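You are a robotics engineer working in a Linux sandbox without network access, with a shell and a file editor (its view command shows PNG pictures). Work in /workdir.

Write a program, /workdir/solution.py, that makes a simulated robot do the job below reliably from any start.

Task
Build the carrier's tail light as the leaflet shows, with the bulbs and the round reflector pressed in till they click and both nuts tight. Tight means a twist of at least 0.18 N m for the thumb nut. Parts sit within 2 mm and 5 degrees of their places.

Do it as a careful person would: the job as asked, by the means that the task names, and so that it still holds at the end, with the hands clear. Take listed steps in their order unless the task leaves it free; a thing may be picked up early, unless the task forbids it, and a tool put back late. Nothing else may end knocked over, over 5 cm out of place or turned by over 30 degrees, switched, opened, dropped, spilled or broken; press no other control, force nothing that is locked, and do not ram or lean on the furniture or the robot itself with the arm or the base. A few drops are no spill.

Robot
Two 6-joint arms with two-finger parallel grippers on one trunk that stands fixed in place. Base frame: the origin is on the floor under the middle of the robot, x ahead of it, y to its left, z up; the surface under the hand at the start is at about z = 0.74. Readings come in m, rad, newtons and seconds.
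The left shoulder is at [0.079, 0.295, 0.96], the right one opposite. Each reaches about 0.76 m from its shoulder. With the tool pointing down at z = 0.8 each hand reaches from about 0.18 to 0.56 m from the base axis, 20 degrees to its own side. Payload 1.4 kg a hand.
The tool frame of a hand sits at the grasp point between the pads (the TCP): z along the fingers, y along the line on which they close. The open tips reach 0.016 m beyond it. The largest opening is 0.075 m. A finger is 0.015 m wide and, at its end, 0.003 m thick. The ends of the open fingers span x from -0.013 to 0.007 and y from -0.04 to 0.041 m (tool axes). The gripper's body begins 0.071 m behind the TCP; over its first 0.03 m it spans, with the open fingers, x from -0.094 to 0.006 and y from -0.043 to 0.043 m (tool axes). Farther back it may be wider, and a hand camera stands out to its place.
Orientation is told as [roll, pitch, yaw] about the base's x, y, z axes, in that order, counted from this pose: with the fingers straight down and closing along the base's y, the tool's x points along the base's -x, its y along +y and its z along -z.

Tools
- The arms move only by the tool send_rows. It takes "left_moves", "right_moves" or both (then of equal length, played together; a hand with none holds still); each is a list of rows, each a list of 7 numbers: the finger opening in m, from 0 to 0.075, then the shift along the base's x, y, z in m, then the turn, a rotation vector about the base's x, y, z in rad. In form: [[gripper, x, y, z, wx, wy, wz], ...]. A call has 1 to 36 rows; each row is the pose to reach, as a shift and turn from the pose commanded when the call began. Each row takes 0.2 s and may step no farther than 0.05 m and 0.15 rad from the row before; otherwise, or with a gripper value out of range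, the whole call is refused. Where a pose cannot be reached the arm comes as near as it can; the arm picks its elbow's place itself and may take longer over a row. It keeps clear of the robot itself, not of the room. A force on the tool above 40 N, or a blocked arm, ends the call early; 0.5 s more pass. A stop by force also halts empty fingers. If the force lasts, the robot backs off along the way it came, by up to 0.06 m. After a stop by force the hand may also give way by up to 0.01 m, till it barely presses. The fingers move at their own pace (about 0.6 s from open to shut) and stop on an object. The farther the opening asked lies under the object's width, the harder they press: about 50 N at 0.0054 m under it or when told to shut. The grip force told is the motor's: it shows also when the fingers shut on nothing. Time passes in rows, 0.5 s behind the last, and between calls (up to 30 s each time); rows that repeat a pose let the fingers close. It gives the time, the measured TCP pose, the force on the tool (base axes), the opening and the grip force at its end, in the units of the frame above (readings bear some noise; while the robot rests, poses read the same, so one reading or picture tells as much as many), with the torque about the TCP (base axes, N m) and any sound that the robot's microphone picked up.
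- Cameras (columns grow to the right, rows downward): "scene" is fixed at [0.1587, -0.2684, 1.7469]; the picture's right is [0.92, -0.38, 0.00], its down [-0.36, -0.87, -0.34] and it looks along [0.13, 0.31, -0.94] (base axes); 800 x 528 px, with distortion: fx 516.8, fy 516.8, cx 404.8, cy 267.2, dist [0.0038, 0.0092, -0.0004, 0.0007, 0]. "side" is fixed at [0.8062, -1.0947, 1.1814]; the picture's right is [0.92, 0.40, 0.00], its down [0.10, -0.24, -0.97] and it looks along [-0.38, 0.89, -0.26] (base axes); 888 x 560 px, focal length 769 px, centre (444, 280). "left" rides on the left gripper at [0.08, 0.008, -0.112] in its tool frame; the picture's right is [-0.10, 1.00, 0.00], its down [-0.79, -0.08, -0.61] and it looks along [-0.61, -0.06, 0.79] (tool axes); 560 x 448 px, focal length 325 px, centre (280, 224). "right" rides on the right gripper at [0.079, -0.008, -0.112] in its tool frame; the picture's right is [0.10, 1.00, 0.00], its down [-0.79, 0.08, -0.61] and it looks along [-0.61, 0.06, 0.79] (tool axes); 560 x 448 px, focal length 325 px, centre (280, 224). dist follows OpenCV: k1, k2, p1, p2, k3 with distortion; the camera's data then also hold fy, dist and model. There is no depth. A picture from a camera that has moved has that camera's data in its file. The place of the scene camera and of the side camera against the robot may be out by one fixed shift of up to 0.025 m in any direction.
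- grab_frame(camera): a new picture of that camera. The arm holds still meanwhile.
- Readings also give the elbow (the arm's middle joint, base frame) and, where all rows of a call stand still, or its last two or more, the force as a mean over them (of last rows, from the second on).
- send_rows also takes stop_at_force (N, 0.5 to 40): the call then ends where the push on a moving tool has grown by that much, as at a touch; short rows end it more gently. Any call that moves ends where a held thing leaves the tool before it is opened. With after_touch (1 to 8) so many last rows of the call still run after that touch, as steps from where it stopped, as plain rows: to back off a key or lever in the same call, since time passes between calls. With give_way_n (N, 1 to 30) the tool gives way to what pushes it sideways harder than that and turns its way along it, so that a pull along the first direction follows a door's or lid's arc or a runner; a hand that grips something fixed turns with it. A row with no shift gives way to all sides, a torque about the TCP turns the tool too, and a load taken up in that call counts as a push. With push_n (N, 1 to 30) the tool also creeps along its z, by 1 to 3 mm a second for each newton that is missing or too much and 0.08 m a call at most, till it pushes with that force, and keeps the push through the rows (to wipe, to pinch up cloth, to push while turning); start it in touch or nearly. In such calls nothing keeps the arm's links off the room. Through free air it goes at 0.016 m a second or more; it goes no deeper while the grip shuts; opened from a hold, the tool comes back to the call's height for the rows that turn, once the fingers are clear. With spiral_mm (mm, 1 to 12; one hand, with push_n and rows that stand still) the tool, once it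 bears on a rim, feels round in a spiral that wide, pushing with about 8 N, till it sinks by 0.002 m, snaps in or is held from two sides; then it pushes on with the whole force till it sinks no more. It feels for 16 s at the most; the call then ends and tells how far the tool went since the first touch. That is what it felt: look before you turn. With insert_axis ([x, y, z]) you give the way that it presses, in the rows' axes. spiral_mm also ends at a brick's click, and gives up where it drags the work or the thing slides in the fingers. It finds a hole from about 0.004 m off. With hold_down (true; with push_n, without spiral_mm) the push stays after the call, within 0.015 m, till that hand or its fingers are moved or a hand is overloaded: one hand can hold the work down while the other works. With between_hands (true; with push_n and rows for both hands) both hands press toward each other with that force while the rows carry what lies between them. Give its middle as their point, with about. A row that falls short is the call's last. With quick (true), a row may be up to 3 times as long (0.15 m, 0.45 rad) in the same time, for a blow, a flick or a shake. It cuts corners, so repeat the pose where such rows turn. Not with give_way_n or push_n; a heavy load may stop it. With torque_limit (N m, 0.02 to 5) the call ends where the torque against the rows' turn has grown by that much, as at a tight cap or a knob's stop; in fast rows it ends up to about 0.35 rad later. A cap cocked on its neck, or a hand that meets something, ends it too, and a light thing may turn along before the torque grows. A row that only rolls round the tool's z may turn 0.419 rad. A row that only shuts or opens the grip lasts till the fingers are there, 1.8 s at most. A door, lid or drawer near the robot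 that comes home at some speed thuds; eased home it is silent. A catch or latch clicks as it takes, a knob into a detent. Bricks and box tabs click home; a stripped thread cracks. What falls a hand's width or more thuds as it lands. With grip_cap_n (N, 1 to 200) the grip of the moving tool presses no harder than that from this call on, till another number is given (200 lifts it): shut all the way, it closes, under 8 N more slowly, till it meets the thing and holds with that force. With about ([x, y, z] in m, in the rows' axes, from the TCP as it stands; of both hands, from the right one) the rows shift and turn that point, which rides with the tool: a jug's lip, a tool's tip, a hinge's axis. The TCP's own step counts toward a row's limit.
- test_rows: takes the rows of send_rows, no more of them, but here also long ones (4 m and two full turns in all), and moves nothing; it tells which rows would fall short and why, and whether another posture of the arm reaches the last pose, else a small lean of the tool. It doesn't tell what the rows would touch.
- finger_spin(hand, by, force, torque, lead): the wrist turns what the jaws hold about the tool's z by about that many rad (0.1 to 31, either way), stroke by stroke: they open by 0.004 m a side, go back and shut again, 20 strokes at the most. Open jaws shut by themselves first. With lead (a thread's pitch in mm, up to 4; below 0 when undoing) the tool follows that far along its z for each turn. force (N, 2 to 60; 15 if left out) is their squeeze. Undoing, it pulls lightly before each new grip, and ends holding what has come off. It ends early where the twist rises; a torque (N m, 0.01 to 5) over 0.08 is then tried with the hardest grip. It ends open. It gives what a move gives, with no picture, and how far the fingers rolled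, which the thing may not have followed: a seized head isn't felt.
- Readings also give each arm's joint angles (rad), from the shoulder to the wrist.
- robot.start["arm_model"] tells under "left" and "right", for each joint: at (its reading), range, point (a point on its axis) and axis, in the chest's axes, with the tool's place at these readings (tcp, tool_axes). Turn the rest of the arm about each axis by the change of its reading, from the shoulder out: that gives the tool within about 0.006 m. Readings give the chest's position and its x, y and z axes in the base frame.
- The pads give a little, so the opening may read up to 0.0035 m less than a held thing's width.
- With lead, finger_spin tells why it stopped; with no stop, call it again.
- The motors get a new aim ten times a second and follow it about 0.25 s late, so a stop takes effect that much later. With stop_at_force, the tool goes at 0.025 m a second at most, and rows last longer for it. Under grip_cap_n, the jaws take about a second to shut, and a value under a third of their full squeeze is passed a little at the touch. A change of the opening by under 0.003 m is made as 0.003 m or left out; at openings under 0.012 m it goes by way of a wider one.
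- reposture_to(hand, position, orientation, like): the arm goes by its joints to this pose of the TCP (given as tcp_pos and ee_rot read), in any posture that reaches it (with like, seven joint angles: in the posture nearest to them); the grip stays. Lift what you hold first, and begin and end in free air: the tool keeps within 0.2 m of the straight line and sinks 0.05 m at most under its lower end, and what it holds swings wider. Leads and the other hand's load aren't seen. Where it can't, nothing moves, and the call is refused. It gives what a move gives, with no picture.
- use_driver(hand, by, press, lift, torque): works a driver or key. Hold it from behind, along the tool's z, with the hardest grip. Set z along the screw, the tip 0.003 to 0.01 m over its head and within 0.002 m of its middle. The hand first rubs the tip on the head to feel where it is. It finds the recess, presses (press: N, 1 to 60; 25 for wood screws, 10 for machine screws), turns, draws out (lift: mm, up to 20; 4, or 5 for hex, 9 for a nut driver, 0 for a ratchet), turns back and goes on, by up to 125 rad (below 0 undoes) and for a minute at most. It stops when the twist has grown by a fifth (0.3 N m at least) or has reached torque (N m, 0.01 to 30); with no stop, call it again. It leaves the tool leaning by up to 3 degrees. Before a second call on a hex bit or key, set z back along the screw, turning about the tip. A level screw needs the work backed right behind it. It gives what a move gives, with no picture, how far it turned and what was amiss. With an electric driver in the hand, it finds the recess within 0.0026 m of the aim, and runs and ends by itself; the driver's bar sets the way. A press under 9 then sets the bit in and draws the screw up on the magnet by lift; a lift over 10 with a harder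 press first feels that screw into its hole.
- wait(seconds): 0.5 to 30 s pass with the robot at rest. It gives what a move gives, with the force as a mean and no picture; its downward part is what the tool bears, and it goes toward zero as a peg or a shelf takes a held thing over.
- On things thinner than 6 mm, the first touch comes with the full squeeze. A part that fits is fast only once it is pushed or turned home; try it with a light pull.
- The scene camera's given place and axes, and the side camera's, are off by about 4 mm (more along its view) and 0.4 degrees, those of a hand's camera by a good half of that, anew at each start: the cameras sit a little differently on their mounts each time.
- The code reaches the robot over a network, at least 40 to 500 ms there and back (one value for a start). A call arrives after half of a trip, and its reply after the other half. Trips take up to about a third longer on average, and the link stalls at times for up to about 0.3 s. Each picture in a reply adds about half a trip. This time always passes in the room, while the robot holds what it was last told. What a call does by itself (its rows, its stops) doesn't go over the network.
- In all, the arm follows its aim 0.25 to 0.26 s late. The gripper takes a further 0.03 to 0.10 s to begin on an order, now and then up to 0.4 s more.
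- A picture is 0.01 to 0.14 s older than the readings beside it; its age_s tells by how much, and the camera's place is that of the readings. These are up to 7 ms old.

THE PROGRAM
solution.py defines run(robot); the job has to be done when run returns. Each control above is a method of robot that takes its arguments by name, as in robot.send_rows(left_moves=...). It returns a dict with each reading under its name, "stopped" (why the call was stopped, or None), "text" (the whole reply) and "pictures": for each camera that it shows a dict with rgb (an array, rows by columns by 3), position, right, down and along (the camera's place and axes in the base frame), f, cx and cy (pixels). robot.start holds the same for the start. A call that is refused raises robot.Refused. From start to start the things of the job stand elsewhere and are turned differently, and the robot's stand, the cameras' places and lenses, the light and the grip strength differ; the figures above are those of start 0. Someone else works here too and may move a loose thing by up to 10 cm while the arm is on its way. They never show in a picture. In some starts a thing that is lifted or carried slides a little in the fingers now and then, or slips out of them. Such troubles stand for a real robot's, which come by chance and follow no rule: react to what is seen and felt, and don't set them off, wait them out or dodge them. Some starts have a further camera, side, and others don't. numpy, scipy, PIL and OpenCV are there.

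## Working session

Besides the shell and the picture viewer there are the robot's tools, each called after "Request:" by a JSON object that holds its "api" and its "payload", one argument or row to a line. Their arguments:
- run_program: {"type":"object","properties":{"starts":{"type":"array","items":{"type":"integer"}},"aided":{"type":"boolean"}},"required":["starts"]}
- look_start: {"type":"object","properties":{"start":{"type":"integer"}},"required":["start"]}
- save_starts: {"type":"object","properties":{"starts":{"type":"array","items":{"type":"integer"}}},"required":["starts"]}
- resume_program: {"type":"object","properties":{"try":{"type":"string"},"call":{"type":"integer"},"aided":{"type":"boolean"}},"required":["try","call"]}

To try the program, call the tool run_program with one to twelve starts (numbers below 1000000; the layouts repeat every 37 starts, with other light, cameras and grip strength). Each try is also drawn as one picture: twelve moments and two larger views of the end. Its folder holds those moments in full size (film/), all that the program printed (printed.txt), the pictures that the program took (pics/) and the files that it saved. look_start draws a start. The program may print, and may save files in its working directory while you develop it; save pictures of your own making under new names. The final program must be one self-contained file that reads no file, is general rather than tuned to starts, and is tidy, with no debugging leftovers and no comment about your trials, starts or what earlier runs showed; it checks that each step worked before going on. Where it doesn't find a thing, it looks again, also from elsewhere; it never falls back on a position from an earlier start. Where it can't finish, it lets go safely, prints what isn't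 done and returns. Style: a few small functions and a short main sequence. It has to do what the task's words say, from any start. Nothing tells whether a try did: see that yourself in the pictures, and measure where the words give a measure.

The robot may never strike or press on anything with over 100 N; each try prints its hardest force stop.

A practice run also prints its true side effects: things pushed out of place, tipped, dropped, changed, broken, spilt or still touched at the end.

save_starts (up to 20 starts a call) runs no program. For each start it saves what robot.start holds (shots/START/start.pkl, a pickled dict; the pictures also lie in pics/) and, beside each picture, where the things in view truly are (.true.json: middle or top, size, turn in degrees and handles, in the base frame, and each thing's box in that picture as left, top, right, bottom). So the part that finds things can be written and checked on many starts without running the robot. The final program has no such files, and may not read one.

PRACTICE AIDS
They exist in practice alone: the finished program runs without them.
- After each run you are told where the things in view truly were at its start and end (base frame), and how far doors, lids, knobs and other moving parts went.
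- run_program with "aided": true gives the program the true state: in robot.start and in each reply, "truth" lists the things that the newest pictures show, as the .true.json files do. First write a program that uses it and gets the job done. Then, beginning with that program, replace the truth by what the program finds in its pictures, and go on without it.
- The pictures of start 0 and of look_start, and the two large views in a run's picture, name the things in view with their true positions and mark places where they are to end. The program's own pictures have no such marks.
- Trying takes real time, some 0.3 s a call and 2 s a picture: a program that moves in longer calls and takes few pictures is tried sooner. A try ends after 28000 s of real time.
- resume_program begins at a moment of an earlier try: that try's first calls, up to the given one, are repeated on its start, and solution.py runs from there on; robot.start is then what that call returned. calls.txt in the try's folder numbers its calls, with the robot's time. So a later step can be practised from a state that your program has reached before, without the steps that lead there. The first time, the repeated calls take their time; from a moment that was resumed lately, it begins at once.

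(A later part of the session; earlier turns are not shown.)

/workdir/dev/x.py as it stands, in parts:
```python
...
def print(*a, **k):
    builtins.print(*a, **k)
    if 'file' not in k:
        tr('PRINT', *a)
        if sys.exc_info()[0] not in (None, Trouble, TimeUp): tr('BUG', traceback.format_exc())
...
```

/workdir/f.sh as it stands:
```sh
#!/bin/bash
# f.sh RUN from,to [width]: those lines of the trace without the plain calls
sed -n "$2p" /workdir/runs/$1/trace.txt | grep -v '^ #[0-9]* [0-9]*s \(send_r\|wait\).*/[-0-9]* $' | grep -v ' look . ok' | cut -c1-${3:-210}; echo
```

```bash
cd /workdir && cat runs/032_*/trace.txt | grep approached | sed 's/.*miss \[//; s/\].*//' | ./py -c "
import sys,numpy as np
A=np.loadtxt(sys.stdin); print(len(A), np.percentile(A[:,2],[0,1,5,25,50,75,95,99,100]), np.percentile(np.hypot(A[:,0],A[:,1]),[50,90,99,100]))"; sed -n 1528,1549p runs/032_start28/trace.txt | cut -c1-130; grep -n '^11[89][0-9] ' runs/032_start28/lags.txt | ./py -c "
import sys,numpy as np
np.set_printoptions(precision=1,suppress=True,linewidth=200)
for l in sys.stdin:
    w=l.split(':')[1].split(); v=np.array(w[5:],float).reshape(4,6)*1e3; print(w[0],w[2],w[3][:6],'lag0',v[1]-v[0],'daim',v[2]-v[1],'dq',v[3]-v[0])"
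```

```text
611 [-8.   -5.4  -4.1  -2.1  -0.8   0.2   1.2   1.98 22.3 ] [0.36055513 0.9        2.60173013 3.98120585]
PLAN bezel[96.6 -0.0 759.1] ax(0.0 -0.1)  -> bezel[0.0 0.0 766.0] ax(0.0 0.0) left cost 0.9 lean -5 width 58 tool z [-0.0, -0.09, 
 #1181 1822s send_r l n15 [44.6 77.3 -47.3]  tcp[470.4 70.1 803.5] F[-4.8  3.2 -0.8] T0.00 w71.7/0 
 #1182 look l ok tool [96.0 1.8 802.5] corr [-0.3 -0.0 -0.4] n 62 0.82
   hover belief bezel 0.79 [96.5 0.5 763.4]
 #1183 1824s send_r l n2 [-1.3 0.8 -11.5]  tcp[467.9 70.9 793.1] F[1.  0.1 1.4] T-0.02 w71.7/0 
 #1184 1825s send_r l n1 [4.7 -1.2 -0.0]  tcp[472.4 69.9 792.2] F[ 4.1 -2.2  0.4] T-0.05 w71.7/0 
 #1185 1826s send_r l n1 [-1.6 0.4 0.0]  tcp[470.4 70.3 792.1] F[ 5.6 -4.4 -0.6] T-0.04 w71.7/0 
 #1186 1827s send_r l n2 [-1.8 1.1 -10.1]  tcp[468.0 72.8 782.4] F[ 0.8  0.  -1.2] T-0.03 w71.7/0 
 #1187 1828s send_r l n1 [5.2 -3.1 -0.3]  tcp[472.1 70.0 782.2] F[-3.   1.9  0.6] T0.01 w71.7/0 
 #1188 1829s send_r l n1 [-1.6 1.0 0.1]  tcp[471.6 69.2 781.6] F[ 9.1 -5.3 -1.3] T-0.06 w71.7/0 
 #1189 1830s send_r l n1 [-0.8 1.1 0.1]  tcp[470.9 70.2 781.9] F[ 5.2 -2.1 -1.2] T-0.06 w71.7/0 
 #1190 1832s send_r l n1 [-2.7 1.7 -10.0]  tcp[468.1 72.4 773.7] F[ 0.6 -0.7  0.9] T-0.02 w71.7/0 
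 #1191 1833s send_r l n1 [4.8 -2.9 -0.3]  tcp[471.7 71.1 772.3] F[-8.5  5.8  0.6] T0.03 w71.7/0 
 #1192 1834s send_r l n1 [-1.0 -0.2 -0.1]  tcp[471.8 70.1 772.7] F[0.2 0.2 0.1] T0.00 w71.7/0 
 #1193 1835s send_r l n1 [-0.9 0.6 0.0]  tcp[471.8 70.1 772.7] F[ 0.4 -0.3 -0.4] T-0.03 w71.7/0 
 #1194 1836s send_r l n1 [-0.9 0.6 0.0]  tcp[469.8 70.6 771.1] F[ 2.5 -1.2 -1.4] T-0.02 w71.7/0 
 #1195 1837s send_r l n1 [2.1 -0.4 0.0]  tcp[472.0 70.1 772.3] F[ 5.7 -2.5  0. ] T-0.01 w71.7/0 
 #1196 1839s send_r l n1 [-1.8 0.6 0.0]  tcp[470.0 71.6 768.9] F[-2.   1.5  0.2] T0.00 w71.7/0 
   approached [96.5 1.5 764.3] miss [-0.8 0.8 -8.0]
 #1197 1840s send_r l n2 [0.0 0.0 0.0] {'grip_cap_n': 200} tcp[469.2 71.2 769.5] F[-1.9  2.1  0.1] T-0.03 w57.5/57 
 #1198 1842s send_r l n3 [0.6 0.5 33.3]  tcp[468.4 72.7 795.2] F[-0.1 -0.8 -2.4] T-0.02 w57.5/57 
 #1199 look l ok tool [94.5 4.0 794.9] corr [0.6 -0.0 0.5] n 23 0.85
1181 15 follow lag0 [-4.1 -8.8 -9.  -5.3  3.7 -4.5] daim [  -17.2  -111.7   -72.4  -106.7   233.2 -1572.9] dq [  -18.7  -126.7   -97.2  -118.9   234.4 -1577.5]
1183 2 follow lag0 [-2.6  6.2  9.   5.2  2.6  0.1] daim [ -0.1 -14.2  20.4  28.9   0.    0.3] dq [-2.5  0.2 43.3 43.7  2.7 -1.5]
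1184 1 centre lag0 [ -0.2  -8.2 -14.   -9.6  -0.1   1.9] daim [ 0.   0.   0.  18.1  8.5 -5.6] dq [-0.  -4.  -3.8 15.5  9.2 -2. ]
1185 1 centre lag0 [ -0.2  -4.2 -10.2  -6.9  -0.8  -1.8] daim [ 0.   0.   0.  -6.  -2.4  4.4] dq [ -0.4  -4.   -7.  -13.8  -3.    1.7]
1186 2 follow lag0 [ 0.2 -0.2 -3.2  0.9 -0.3  0.9] daim [ -0.1 -10.3  22.2  27.6   0.    0.3] dq [ 1.7  1.9 43.8 41.8 -0.1 -1.7]
1187 1 centre lag0 [ -1.6 -12.4 -24.8 -13.4  -0.2   2.9] daim [ 0.   0.   0.  23.9  0.  -5.8] dq [ 0.3 -5.  -9.8 10.1 -2.7 -6.3]
1188 1 centre lag0 [ -1.9  -7.4 -15.    0.4   2.5   3.4] daim [ 0.   0.   0.  -7.9  0.   0. ] dq [-2.2  5.1 12.2 12.6  1.   2.6]
1189 1 centre lag0 [  0.3 -12.5 -27.2 -20.1   1.6   0.8] daim [ 0.   0.   0.  -5.3  3.2  0. ] dq [ -0.3  -3.4  -7.  -11.5   3.5  -0.3]
1190 1 follow lag0 [  0.6  -9.1 -20.1 -13.9   1.3   1.1] daim [ -0.1 -10.2  22.4  24.2   0.    0.2] dq [ 1.4 -4.7 25.4 23.1 -1.9  0.1]
1191 1 centre lag0 [ -0.9 -14.7 -23.1 -12.8   3.2   1.2] daim [ 0.   0.   0.  22.3  0.  -4.5] dq [ 0.5 -6.2 -6.3 11.7  3.6  0.3]
1192 1 centre lag0 [ -1.4  -8.4 -16.8  -2.2  -0.4  -3.6] daim [ 0.   0.   0.  -3.  -4.3  0. ] dq [-1.4  1.1  0.3  1.9 -0.7 -0.4]
1193 1 centre lag0 [  0.   -9.6 -17.1  -7.1  -4.   -3.2] daim [ 0.   0.   0.  -4.2  0.   0. ] dq [0. 0. 0. 0. 0. 0.]
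1194 1 centre lag0 [  0.   -9.6 -17.1 -11.3  -4.   -3.2] daim [ 0.   0.   0.  -4.2  0.   0. ] dq [ -1.   -6.6  -5.6 -11.3  -1.5  -3.7]
1195 1 centre lag0 [  1.   -3.  -11.5  -4.3  -2.5   0.5] daim [0.  0.  0.  8.1 4.8 0. ] dq [ 0.8  1.  -3.3  3.6  2.3 -0.3]
1196 1 centre lag0 [ 0.3 -4.  -8.3  0.2 -0.1  0.8] daim [ 0.   0.   0.  -7.4 -2.7  0. ] dq [ 0.9 -1.3 11.9  7.1 -1.3  0.7]
1197 2 grip lag0 [ -0.6  -2.7 -20.2 -14.2  -1.5   0.1] daim [0. 0. 0. 0. 0. 0.] dq [-2.1  1.2 -0.  -3.1  1.2 -0. ]
1198 3 follow lag0 [  1.5  -3.8 -20.1 -11.2  -2.7   0.1] daim [  1.1  54.6 -33.7 -81.4   1.3  -1.1] dq [  1.9  38.2 -33.4 -78.5  -0.5  -2.3]
```

```bash
cd /workdir && sed -n 1690,1775p runs/032_start22/trace.txt | cut -c1-170
```

```text
 #1333 1675s send_r r n14 [4.0 -1.5 5.1]  tcp[376.6 -94.6 806.8] F[ 5.4  0.7 -0.7] T0.06 w25.1/10 
 #1334 1676s send_r r n2 [0.0 0.0 0.0]  tcp[376.4 -93.5 806.7] F[ 1.6 -0.5 -1. ] T0.02 w32.1/0 
 #1335 1680s send_r r n15 [-4.1 1.6 -5.1]  tcp[371.8 -89.9 804.0] F[2.1 0.5 0.3] T-0.05 w32.1/0 
 #1336 1682s send_r r n2 [0.0 0.0 0.0] {'grip_cap_n': 12} tcp[371.8 -89.8 803.8] F[ 0.  -0.2 -0.4] T-0.05 w25.3/15 
 #1337 1685s send_r r n14 [4.0 -1.7 4.7]  tcp[376.8 -93.6 806.6] F[3.5 0.  1.9] T0.10 w25.3/15 
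 #1338 1687s send_r r n2 [0.0 0.0 0.0]  tcp[376.6 -93.2 805.7] F[ 2.2 -0.5  0.5] T0.01 w32.3/0 
 #1339 1690s send_r r n15 [-3.9 1.1 -5.1]  tcp[373.8 -90.4 803.4] F[ 4.2  1.9 -0.2] T-0.09 w32.3/0 
 #1340 1692s send_r r n2 [0.0 0.0 0.0] {'grip_cap_n': 12} tcp[373.2 -89.7 802.6] F[-1.8 -1.2  0.3] T-0.05 w25.2/11 
 #1341 1695s send_r r n14 [3.9 -1.1 5.1]  tcp[376.8 -94.8 805.8] F[ 3.5 -0.5  0.3] T0.05 w25.1/10 
 #1342 1697s send_r r n2 [0.0 0.0 0.0]  tcp[376.7 -93.9 805.0] F[ 1.8 -1.  -0.5] T0.03 w32.1/0 
 #1343 1700s send_r r n15 [-4.0 1.4 -5.1]  tcp[374.4 -91.0 802.4] F[0.7 1.9 2.2] T-0.09 w32.1/0 
 #1344 1702s send_r r n2 [0.0 0.0 0.0] {'grip_cap_n': 12} tcp[372.2 -90.3 802.6] F[-0.9 -0.8 -0.1] T-0.05 w24.4/14 
 #1345 1706s send_r r n14 [3.7 -0.9 5.1]  tcp[376.8 -93.7 806.1] F[7.  0.6 0. ] T0.11 w24.4/13 
 #1346 1707s send_r r n2 [0.0 0.0 0.0]  tcp[376.3 -93.0 805.4] F[ 2.9 -0.1  0. ] T0.02 w32.3/0 
 #1347 1710s send_r r n15 [-4.0 1.4 -5.1]  tcp[371.8 -89.0 803.2] F[-7.6 -4.1  0.3] T-0.05 w32.3/0 
 #1348 1712s send_r r n2 [0.0 0.0 0.0] {'grip_cap_n': 12} tcp[372.9 -89.4 803.1] F[-1.6 -2.   1.1] T0.00 w24.9/14 
 #1349 1716s send_r r n14 [4.3 -2.0 5.0]  tcp[376.5 -95.0 805.9] F[-2.2 -3.1  1. ] T0.12 w24.8/13 
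 #1350 1717s send_r r n2 [0.0 0.0 0.0]  tcp[376.4 -95.0 806.0] F[ 0.5 -1.5  0.9] T0.01 w32.8/0 
 #1351 1721s send_r r n15 [-4.0 1.3 -5.1]  tcp[373.0 -90.5 803.2] F[ 1.  -1.  -1.7] T0.01 w32.8/0 
 #1352 1722s send_r r n2 [0.0 0.0 0.0] {'grip_cap_n': 12} tcp[372.7 -89.9 803.2] F[-0.4 -0.3 -0.2] T0.00 w25.3/9 
 #1353 1726s send_r r n14 [3.6 -0.8 5.1]  tcp[376.7 -94.0 806.2] F[ 2.3 -0.8  1. ] T0.09 w25.3/10 
 #1354 1727s send_r r n2 [0.0 0.0 0.0]  tcp[376.5 -92.9 805.3] F[1.2 0.3 0.4] T0.06 w32.3/0 
 #1355 1731s send_r r n15 [-4.0 1.4 -5.1]  tcp[373.3 -89.9 802.3] F[-3.8 -2.8  0. ] T-0.04 w32.3/0 
 #1356 1732s send_r r n2 [0.0 0.0 0.0] {'grip_cap_n': 12} tcp[373.1 -89.5 802.5] F[-1.  -1.1  0.7] T-0.04 w25.3/11 
 #1357 1736s send_r r n14 [4.0 -1.4 5.1]  tcp[377.1 -95.3 805.6] F[ 6.   2.1 -0.8] T0.07 w25.2/10 
 #1358 1737s send_r r n2 [0.0 0.0 0.0]  tcp[375.8 -93.9 805.2] F[ 0.3  0.2 -0.3] T0.03 w32.2/0 
 #1359 1740s send_r r n15 [-4.4 2.0 -5.2]  tcp[373.2 -89.5 802.5] F[ 4.9  3.1 -0.8] T-0.07 w32.2/0 
 #1360 1742s send_r r n2 [0.0 0.0 0.0] {'grip_cap_n': 12} tcp[372.9 -89.7 802.1] F[-0.2 -0.3 -0.6] T-0.01 w24.6/7 
 #1361 1746s send_r r n15 [4.6 -2.3 5.1]  tcp[376.4 -94.8 804.9] F[-1.3 -0.4  0.5] T0.04 w24.4/11 
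 #1362 1747s send_r r n2 [0.0 0.0 0.0]  tcp[376.3 -93.3 804.9] F[ 1.1  0.4 -0.5] T-0.02 w32.3/0 
 #1363 1751s send_r r n15 [-4.4 2.0 -5.0]  tcp[372.4 -89.4 802.5] F[-0.5 -0.6 -1.2] T-0.08 w32.3/0 
 #1364 1752s send_r r n2 [0.0 0.0 0.0] {'grip_cap_n': 12} tcp[372.4 -89.2 802.6] F[1.2 0.9 0.5] T0.02 w24.9/14 
 #1365 1756s send_r r n14 [3.4 -2.2 5.2]  tcp[376.6 -94.3 805.6] F[-0.9 -2.2  0.5] T0.10 w24.9/13 
 #1366 1757s send_r r n2 [0.0 0.0 0.0]  tcp[375.8 -93.6 805.8] F[ 1.4  0.  -0.5] T0.02 w32.9/0 
 #1367 1761s send_r r n15 [-4.1 1.6 -5.1]  tcp[370.1 -89.4 802.9] F[-6.1 -3.6  0.3] T-0.05 w32.9/0 
 #1368 1762s send_r r n2 [0.0 0.0 0.0] {'grip_cap_n': 12} tcp[370.3 -90.1 802.0] F[-1.  -1.9 -0.9] T0.00 w25.5/10 
 #1369 1766s send_r r n14 [4.7 -2.0 4.9]  tcp[375.8 -92.7 804.6] F[-2.4 -2.7  0. ] T0.13 w25.5/9 
 #1370 1767s send_r r n2 [0.0 0.0 0.0]  tcp[375.8 -92.7 805.0] F[ 1.7  0.5 -0.2] T0.02 w32.5/0 
 #1371 1771s send_r r n15 [-4.0 1.5 -5.0]  tcp[371.4 -90.2 803.3] F[-0.5 -0.8  0.4] T-0.08 w32.5/0 
 #1372 1772s send_r r n2 [0.0 0.0 0.0] {'grip_cap_n': 12} tcp[372.4 -89.7 803.3] F[0.7 0.  1. ] T-0.04 w25.3/10 
 #1373 1776s send_r r n14 [3.9 -1.1 5.1]  tcp[376.5 -93.8 806.4] F[3.  0.4 1.5] T0.11 w25.1/9 
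 #1374 1777s send_r r n2 [0.0 0.0 0.0]  tcp[375.7 -93.2 805.4] F[ 1.5  0.1 -0.9] T0.02 w32.1/0 
 #1375 1781s send_r r n15 [-4.2 1.7 -5.1]  tcp[371.5 -89.0 802.7] F[-2.3 -1.3  0.6] T-0.05 w32.1/0 
 #1376 1782s send_r r n2 [0.0 0.0 0.0] {'grip_cap_n': 12} tcp[371.7 -89.5 802.4] F[0.6 0.  1.7] T0.01 w24.5/8 
 #1377 1786s send_r r n14 [4.2 -1.7 5.1]  tcp[376.0 -91.6 805.9] F[4.1 1.  0.4] T0.14 w24.6/9 
 #1378 1787s send_r r n2 [0.0 0.0 0.0]  tcp[375.6 -92.2 805.7] F[ 1.1  0.5 -0.9] T0.06 w32.6/0 
 #1379 1790s send_r r n15 [-4.1 1.6 -5.1]  tcp[372.4 -90.4 802.8] F[-5.5 -3.2  0.5] T-0.08 w32.6/0 
 #1380 1792s send_r r n2 [0.0 0.0 0.0] {'grip_cap_n': 12} tcp[371.6 -89.5 803.2] F[0.9 0.7 0.8] T0.03 w25.2/9 
 #1381 1796s send_r r n15 [4.3 -1.9 4.9]  tcp[376.0 -92.6 805.5] F[ 0.1 -0.4  0.1] T0.10 w24.5/8 
 #1382 1797s send_r r n2 [0.0 0.0 0.0]  tcp[375.8 -93.0 804.6] F[ 1.7  0.3 -0.3] T0.08 w32.5/0 
 #1383 1800s send_r r n15 [-3.9 1.2 -5.0]  tcp[373.2 -90.3 803.2] F[-0.8  0.1 -0.2] T-0.02 w32.5/0 
 #1384 1802s send_r r n2 [0.0 0.0 0.0] {'grip_cap_n': 12} tcp[371.9 -90.0 802.8] F[ 1.   0.1 -0.1] T-0.01 w25.1/9 
 #1385 1806s send_r r n15 [3.3 -0.9 4.8]  tcp[374.6 -85.8 806.0] F[ 0.8  1.6 -2.3] T0.04 w24.4/11 
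 #1386 1808s send_r r n2 [0.0 0.0 0.0]  tcp[375.3 -87.0 805.7] F[ 1.   1.9 -1. ] T0.03 w32.3/0 
 #1387 1811s send_r r n15 [-3.9 1.2 -5.1]  tcp[371.4 -90.2 802.6] F[ 4.5  1.7 -1.1] T-0.09 w32.3/0 
 #1388 1813s send_r r n2 [0.0 0.0 0.0] {'grip_cap_n': 12} tcp[371.3 -90.0 802.4] F[1.  0.  1.3] T0.00 w24.8/14 
 #1389 1818s send_r r n14 [4.2 -1.7 5.0]  tcp[374.2 -75.0 812.5] F[-1.2 -0.3  0.7] T0.00 w0.0/9 stopped in row 14 (right hand): the held thing left the tool; the commande
PRINT trying again: stopped in row 14 (right hand): the held thing left the tool; the commanded pose is now the measured one
 #1390 1819s send_r r n3 [2.5 1.2 32.9]  tcp[371.0 -75.9 812.4] F[ 0.1 -0.4 -0.1] T-0.01 w0.0/9 stopped in row 1 (right hand): the held thing left the tool; the commanded
PRINT trying again: stopped in row 1 (right hand): the held thing left the tool; the commanded pose is now the measured one
 #1391 1820s send_r r n3 [2.3 0.9 32.2]  tcp[372.5 -75.2 841.3] F[-0.8 -0.5 -2. ] T-0.03 w0.0/9 
CHECKPOINT 1391 nut2 cpu 126
 #1392 1822s send_r r n5 [-7.1 -15.3 5.7]  tcp[366.0 -91.6 851.1] F[-0.3  0.8  0.9] T-0.06 w0.0/9 
 #1393 1823s send_r r n2 [0.0 0.0 0.0]  tcp[365.5 -91.2 851.3] F[-1.2  0.  -0.6] T0.01 w75.0/0 
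 #1394 look r ok tool [-10.3 -162.0 847.1] corr [0.2 -0.1 0.3] n 151 0.75
 #1395 1826s send_r r n10 [-15.6 -29.4 -13.0]  tcp[350.7 -120.2 838.5] F[-8.1 -3.2  0.9] T0.07 w75.0/0 
 #1396 look r ok tool [-20.1 -195.4 837.3] corr [0.7 -0.3 0.4] n 262 0.79
   examined nut brass [0.3 -168.8 784.8] tilt 0 belief 0.72 moved 6.0 []
 #1397 1829s send_r r n4 [17.9 29.4 -4.9]  tcp[368.6 -90.3 830.7] F[ 7.8  3.8 -0.4] T-0.01 w51.2/0 
 #1398 look r ok tool [-2.8 -168.9 829.9] corr [-0.3 -1.0 0.1] n 240 0.92
 #1399 1830s send_r r n1 [2.7 0.7 -0.4]  tcp[370.2 -90.0 831.6] F[ 6.6  2.6 -0.5] T0.00 w33.3/0 
 #1400 1831s send_r r n3 [-1.5 -0.9 -14.0]  tcp[370.9 -90.7 820.9] F[ 0.  -0.7  1.7] T0.01 w33.3/0 
 #1401 1832s send_r r n2 [-0.1 0.0 -9.3]  tcp[370.8 -89.8 811.4] F[-0.3 -0.7  3.3] T0.00 w33.3/0 
 #1402 1833s send_r r n2 [-0.1 0.0 -9.0]  tcp[370.8 -91.4 802.3] F[-0.3 -0.1  1.4] T-0.03 w33.3/0 
   approached [-0.9 -168.3 789.0] miss [-0.1 -0.4 0.4]
 #1403 1835s send_r r n2 [0.0 0.0 0.0] {'grip_cap_n': 12} tcp[370.5 -90.9 801.2] F[-1.4 -1.3  0.7] T0.01 w24.9/9 
 #1404 1838s send_r r n14 [5.6 -2.4 6.3]  tcp[377.1 -95.3 804.8] F[ 3.   0.7 -1. ] T0.04 w25.2/11 
 #1405 1839s send_r r n2 [0.0 0.0 0.0]  tcp[376.9 -94.2 804.5] F[ 2.2 -0.1 -0.3] T0.02 w32.1/0 
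 #1406 1843s send_r r n14 [-5.3 2.9 -4.9]  tcp[371.6 -92.2 803.0] F[ 4.   2.3 -0.7] T-0.07 w32.1/0 
 #1407 1844s send_r r n2 [0.0 0.0 0.0] {'grip_cap_n': 12} tcp[370.6 -90.9 802.5] F[ 0.9 -1.   0.5] T-0.04 w24.6/8 
 #1408 1848s send_r r n14 [3.9 -1.3 5.1]  tcp[376.4 -93.4 805.6] F[-3.  -0.5  0.7] T0.13 w25.2/12 
 #1409 1849s send_r r n2 [0.0 0.0 0.0]  tcp[374.7 -92.8 804.4] F[ 1.9  0.1 -0.1] T0.04 w32.1/0 
 #1410 1853s send_r r n15 [-4.6 2.3 -5.1]  tcp[370.5 -90.0 802.8] F[-4.7 -4.1  1.8] T-0.01 w32.1/0 
 #1411 1854s send_r r n2 [0.0 0.0 0.0] {'grip_cap_n': 12} tcp[370.7 -90.2 802.7] F[ 0.4 -1.6  0.2] T0.01 w24.4/13 
 #1412 1858s send_r r n14 [4.9 -2.8 4.9]  tcp[375.9 -88.4 806.0] F[3.8 2.1 0.1] T0.13 w25.3/13 
 #1413 1859s send_r r n2 [0.0 0.0 0.0]  tcp[374.9 -90.0 805.6] F[1.5 0.7 0.1] T0.08 w32.3/0 
```

```bash
cd /workdir && ./f.sh 032_start28 85,200; ./f.sh 032_start28 280,330; ./f.sh 032_start24 228,275;  ./f.sh 032_start24 600,660
```

```text
   touched down from [0.1 -0.1 5.5] miss [-0.1 0.5 0.0] 
   inserted cup calls 14
CHECKPOINT 74 cup5 cpu 27
   examined cup chrome [2.8 112.9 779.7] tilt 15 belief 0.44 moved 3.2 ['cup[0.0 112.0 780.0] t0 z[0.769, 0.791]']
PLAN cup[5.5 113.7 769.1] ax(-14.7 -4.2) chrome -> cup[0.0 112.0 769.0] ax(0.0 0.0) left cost 0.0 lean 0 width 37 tool z [0.25, 0.07, -0.96]
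   hover belief cup 0.36 [3.1 113.0 779.7]
   approached [1.5 113.1 782.4] miss [-0.0 -0.1 -0.7]
   in hand cup[-0.7 -0.1 25.7] ax(-1.7 0.6) moved [0.4 0.0 0.3] belief 0.22 OFF 2.8 mid [5.4 111.1 811.6] tilt 14 ['cup[3.0 111.0 813.0] t1 z[0.802, 0.824]']
   in hand cup[-0.0 -0.2 27.8] ax(-4.3 0.7) moved [0.1 -0.0 2.1] belief 0.29 OFF 4.5 mid [0.4 111.1 805.1] tilt 2 ['cup[-2.0 111.0 809.0] t14 z[0.792, 0.826]']
   approached [0.0 112.0 784.4] miss [-0.7 0.5 -2.4]
   in hand cup[0.1 -0.2 27.8] ax(-4.5 0.7) moved [0.0 -0.0 0.0] belief 0.33 OFF 4.1 mid [-0.6 112.1 792.7] tilt 3 ['cup[-3.0 112.0 796.0] t14 z[0.779, 0.814]']
   step [-5.0] to mouth [-0.2 -0.0 -0.2]
   step [-5.0] to mouth [-0.4 -0.3 -0.5]
   step [-5.0] to mouth [-0.3 -0.1 -0.5]
   step [7.5] to mouth [-2.8 0.6 2.9]
   approached [0.0 112.0 784.4] miss [-0.1 -0.0 -0.6]
   in hand cup[0.1 -0.2 27.8] ax(-4.7 0.8) moved [0.0 -0.0 -0.0] belief 0.34 OFF 4.6 mid [0.1 112.3 794.9] tilt 3 ['cup[-2.0 112.0 799.0] t14 z[0.782, 0.816]']
   step [-5.0] to mouth [-0.5 1.0 -0.3]
   step [-5.0] to mouth [2.5 -0.1 -6.2]
   touched down from [2.5 -0.1 5.2] miss [2.6 -0.2 -1.1] 
   inserted cup calls 41
CHECKPOINT 136 cup5 cpu 30
   examined cup chrome [0.1 112.4 780.3] tilt 0 belief 0.59 moved 3.1 ['cup[0.0 112.0 780.0] t0 z[0.769, 0.791]']
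CHECKPOINT 141 cup4 cpu 30
   examined cup chrome [18.1 234.0 759.8] tilt 0 belief 0.47 moved 0.3 ['cup[18.0 234.0 760.0] t0 z[0.749, 0.771]']
PLAN cup[18.1 234.0 748.8] ax(-0.2 -0.2) chrome -> cup[0.0 56.0 769.0] ax(0.0 0.0) left cost 0.0 lean 0 width 37 tool z [0.0, 0.0, -1.0]
   hover belief cup 0.46 [18.1 234.0 759.8]
   approached [17.1 234.0 762.8] miss [-0.1 0.3 1.5]

CHECKPOINT 215 cup3 cpu 36
   examined cup chrome [2.4 -1.0 778.4] tilt 13 belief 0.53 moved 3.7 ['cup[0.0 0.0 780.0] t0 z[0.769, 0.791]']
PLAN cup[4.7 -1.9 767.7] ax(-12.4 5.0) chrome -> cup[0.0 0.0 769.0] ax(0.0 0.0) left cost 0.0 lean 0 width 37 tool z [0.21, -0.09, -0.97]
   hover belief cup 0.37 [2.0 -0.7 778.4]
   approached [0.7 0.2 781.1] miss [0.2 -0.1 0.5]
   in hand cup[-0.2 -0.1 26.0] ax(-2.5 0.0) moved [0.0 -0.1 -0.2] belief 0.25 OFF 2.9 mid [5.0 -2.8 810.5] tilt 11 ['cup[4.0 -2.0 813.0] t0 z[0.801, 0.824]']
   in hand cup[0.6 -0.2 26.0] ax(-4.5 0.1) moved [0.4 -0.0 -0.0] belief 0.33  mid [1.3 0.9 805.9] tilt 2 ['cup[0.0 1.0 808.0] t11 z[0.793, 0.823]']
   approached [0.0 0.0 784.4] miss [0.2 0.1 -2.9]
   in hand cup[0.7 -0.1 26.0] ax(-4.6 0.2) moved [0.1 0.1 0.0] belief 0.36  mid [0.4 0.5 792.2] tilt 2 ['cup[-1.0 1.0 794.0] t11 z[0.779, 0.809]']
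   step [-5.0] to mouth [-0.5 -0.0 0.3]
   step [-5.0] to mouth [-0.1 0.4 0.0]
   step [-5.0] to mouth [-0.1 0.6 -0.2]
   step [7.2] to mouth [-1.2 1.4 0.9]

   step [-5.0] to mouth [-0.2 0.1 -4.7]
   touched down from [-0.2 0.1 6.7] miss [-0.3 -0.3 -0.8] 
   inserted cup calls 20
CHECKPOINT 189 cup3 cpu 32
   examined cup chrome [2.5 56.7 779.8] tilt 15 belief 0.46 moved 2.8 ['cup[-0.0 56.0 780.0] t0 z[0.769, 0.791]']
PLAN cup[5.2 57.7 769.2] ax(-14.4 -5.5) chrome -> cup[0.0 -56.0 769.0] ax(0.0 0.0) right cost 0.1 lean -5 width 37 tool z [0.31, 0.15, -0.94]
   hover belief cup 0.36 [1.8 56.5 779.8]
   approached [0.7 55.8 782.5] miss [-0.3 -0.2 1.1]
   in hand cup[-0.4 -0.2 26.2] ax(-5.0 -0.4) moved [-0.3 -0.3 -0.2] belief 0.11  mid [2.5 55.8 808.5] tilt 15 ['cup[-0.0 55.0 808.0] t0 z[0.797, 0.819]']
   in hand cup[0.2 -0.2 28.1] ax(-7.3 -0.4) moved [0.2 -0.1 1.9] belief 0.24 OFF 3.4 mid [2.3 -57.2 807.5] tilt 2 ['cup[-0.0 -57.0 810.0] t15 z[0.792, 0.827]']
   approached [0.0 -56.0 784.4] miss [-0.1 0.1 -1.9]
   in hand cup[0.2 -0.5 28.1] ax(-7.5 -0.3) moved [-0.0 -0.2 0.0] belief 0.21 OFF 3.3 mid [0.3 -55.8 793.6] tilt 2 ['cup[-2.0 -56.0 796.0] t16 z[0.778, 0.813]']
   step [-5.0] to mouth [0.0 -0.4 1.1]
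   step [-5.0] to mouth [-0.1 -0.1 0.8]
   step [-5.0] to mouth [-0.2 -0.3 0.8]

   approached [-114.1 77.0 763.1] miss [1.9 2.7 -1.5]
   in hand cup[3.4 0.6 23.7] ax(-5.6 -1.1) moved [-0.2 0.4 -0.3] belief 0.45  mid [-113.5 77.0 790.6] tilt 0 ['cup[-114.0 77.0 791.0] t0 z[0.779, 0.802]']
   in hand cup[4.0 0.7 25.8] ax(-5.2 -1.1) moved [0.7 0.0 2.1] belief 0.35  mid [-2.3 -54.5 805.4] tilt 1 ['cup[-2.0 -54.0 808.0] t1 z[0.796, 0.819]']
   approached [0.0 -56.0 784.4] miss [-0.3 -0.3 -5.4]
   in hand cup[4.0 0.6 25.7] ax(-5.2 -1.1) moved [-0.1 -0.1 -0.1] belief 0.33 OFF 3.1 mid [-0.8 -55.7 790.0] tilt 1 ['cup[-0.0 -55.0 793.0] t4 z[0.78, 0.805]']
   step [-5.0] to mouth [-0.4 -0.4 -5.8]
   touched down from [-0.4 -0.4 5.6] miss [0.3 -0.6 -2.3] 
   inserted cup calls 17
CHECKPOINT 501 cup1 cpu 43
   examined cup chrome [0.3 -55.1 780.5] tilt 0 belief 0.51 moved 3.2 ['cup[-0.0 -55.0 780.0] t0 z[0.769, 0.791]']
CHECKPOINT 506 bulb5 cpu 44
   examined bulb white [27.1 -225.9 767.6] tilt 0 belief 0.75 moved 0.2 ['bulb[27.0 -226.0 767.0] t0 z[0.749, 0.785]']
PLAN bulb[27.2 -225.8 749.6] ax(-0.3 -0.3) white -> bulb[0.0 -112.0 769.0] ax(0.0 0.0) right cost 1.0 lean 0 width 19 tool z [0.0, 0.01, -1.0]
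   hover belief bulb 0.77 [27.1 -225.8 767.7]
```

```bash
cd /workdir && cat dv.py | sed -n 1,60p; grep -n "look" runs/032_start28/trace.txt | sed -n 20,32p | cut -c1-100;  grep -n "look" runs/032_start24/trace.txt | grep '#19[0-9]'| cut -c1-100; grep -n "look" runs/032_start28/trace.txt | grep '#2[12][0-9]'| cut -c1-100
```

```text
"""offline helpers for logs written by dev/log.py"""
import sys,glob,pickle,time; sys.path[:0]=['/workdir/src']
from util import save,truth,load
from util import grid as sheet
import importlib,os
for f in sorted(glob.glob('/workdir/src/[a-z]_*.py')): globals().update(vars(importlib.import_module(os.path.basename(f)[:-3])))
__name__='dv'
np.set_printoptions(precision=1,suppress=True,linewidth=200)
def unpack(d):
    v=View(dict(rgb=cv2.imdecode(d['png'],1),f=d['f'],cx=d['centre'][0]+.5,cy=d['centre'][1]+.5),d['pose']); v.open=cv2.imdecode(d['open'],0); v.d=d; v.tool=d['tool']; v.located=d['located']; return v
def log(run): return pickle.load(open(f'/workdir/runs/{run}/log.pkl','rb'))
def dots(im,uv,c=(0,255,0),r=1.):
    for u in uv:
        if abs(u).max()<1e4: cv2.circle(im,tuple((u*8).round().astype(int)),int(8*r),c,-1,cv2.LINE_AA,3)
    return im
def close(v,c,half,parts=(),n=240,label='',fix=False):
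    m=v.pixels(c); sc=n/(2*half*v.f/norm(v.eye-c)); A=np.array([[sc,0,n/2-sc*m[0]],[0,sc,n/2-sc*m[1]]]); im=cv2.warpAffine(v.rgb,A,(n,n),flags=cv2.INTER_CUBIC)
    if fix: dots(im,v.pixels(shown(silhouette(FIXTURE_EDGES,v.eye),v,FIXTURE_SOLIDS)[0])@A[:,:2].T+A[:,2],(255,0,255),1.2)
    for p,col in zip(parts,[(0,255,0),(0,200,255),(255,255,0)]*9): dots(im,v.pixels(p.lines(v.eye)[0])@A[:,:2].T+A[:,2],col,1.2)
    cv2.putText(im,str(label),(2,14),0,.45,(0,255,255)); return im
RUNS={0:'006_start0',**{s:f'007_start{s}' for s in (1,6,13,19,20,26,27,29,33,34,36)}}
def survey_views(s):
    D=log(RUNS[s])['views']; bad={19:(5,6,7),6:(15,)}.get(s,())
    return [unpack(d) for k,d in enumerate(D) if d['located'] and k not in (0,9)+bad]
def true_parts(s):
    T=truth(s%37); o=np.array([t['centre'] for t in T if t['name']=='lens bezel'][0])*[1,1,0]-[.097,0,0]
    return [dict(t,kind=t['name'].split()[-1],at=np.array(t['centre'])-o) for t in T]
def mosaic(V,z=.757,res=.001):
    xs=np.arange(.33,-.27,-res); ys=np.arange(.45,-.45,-res)
    P=np.stack(np.meshgrid(xs,ys,[z],indexing='ij'),-1)[:,:,0]
    best=np.full(P.shape[:2],-9.); M=np.zeros(P.shape,np.uint8)
    for v in V:
        uv=v.pixels(P).astype(np.float32); ok=v.sample(v.open,uv)>0
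        sc=np.where(ok,unit(v.eye-P)[...,2],-9); im=cv2.remap(v.rgb,uv,None,cv2.INTER_LINEAR)
        M[sc>best]=im[sc>best]; best=np.maximum(best,sc)
    return M
def close_cases(starts=(37,38,50,56,66,71,73)):
    for s in starts:
        L=log(f'008_start{s}'); T=true_parts(s); P=[Part(*p) for p in L['parts']]
        for kind,colour,mid,nums in L['pairs']:
            V=[unpack(L['views'][k]) for k in nums]
            if len(V)<2: continue
            t=min([t for t in T if t['kind']==kind] or [None],key=lambda t:t and norm(t['at']-mid))
            colour=colour or {'cup':'chrome','bulb':'white'}[kind]
            yield s,kind,colour,mid,V,np.array([*FIXTURE_SOLIDS,*[p.solid() for p in P if norm(p.middle-mid)>.001]]),t
def rundir(r): return sorted(glob.glob(f'/workdir/runs/{int(r):03d}_*'))[0] if str(r).isdigit() else sorted(glob.glob(f'/workdir/runs/*{r}'))[-1]
def view(r,n):
    v=unpack(pickle.load(open(f'{rundir(r)}/views/{n}.pkl','rb'))); v.parts=[Part(*p) for p in v.d['parts']]; v.held=v.d['held'] and Part(v.d['held'][0],v.tool@v.d['held'][1]); v.solids=v.d['solids']; return v
44: #44 look r ok tool [90.2 -128.7 841.5] corr [0.0 -0.8 -0.1] n 67 0.88
50: #47 look l ok tool [86.3 315.7 822.6] corr [-0.2 -0.5 -0.5] n 94 0.80
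52: #49 look l ok tool [59.7 290.2 814.5] corr [-0.6 1.4 -0.7] n 46 0.84
56: #51 look l ok tool [87.9 301.3 804.6] corr [-0.2 0.4 -0.7] n 55 0.88
67: #60 look l ok tool [88.9 301.9 802.9] corr [0.0 0.1 -0.2] n 48 0.99
70: #62 look l ok tool [-1.7 109.7 819.2] corr [-0.6 0.2 -0.3] n 282 0.88
78: #68 look l ok tool [-1.4 112.9 808.0] corr [0.3 0.9 -0.1] n 252 0.87
93: #77 look l ok tool [-13.2 108.8 845.7] corr [-0.1 -0.4 0.6] n 231 0.79
95: #79 look l ok tool [-41.5 127.6 828.7] corr [-0.6 0.6 0.2] n 196 0.88
99: #81 look l ok tool [-2.5 112.1 824.3] corr [0.4 0.2 -0.3] n 267 0.91
115: #95 look l ok tool [0.6 110.3 825.6] corr [-0.1 -0.2 -0.2] n 296 0.90
118: #97 look l ok tool [-1.0 111.4 821.9] corr [0.2 -0.0 0.6] n 280 0.89
134: #111 look l ok tool [-1.9 112.5 809.6] corr [-0.4 -0.2 -0.3] n 252 0.89
239: #192 look l ok tool [-10.6 43.9 837.5] corr [-0.6 -0.6 0.5] n 197 0.82
241: #194 look l ok tool [-43.0 58.9 823.4] corr [-0.4 0.6 -0.2] n 189 0.83
246: #197 look r ok tool [-4.7 55.9 824.2] corr [-1.3 1.3 0.8] n 145 0.79
283: #218 look l ok tool [-12.5 -1.6 845.2] corr [0.4 -0.2 0.2] n 223 0.75
285: #220 look l ok tool [-35.9 27.2 829.2] corr [-0.4 0.7 -0.7] n 166 0.86
289: #222 look l ok tool [-0.5 0.3 824.7] corr [0.7 -0.3 0.5] n 170 0.87
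```

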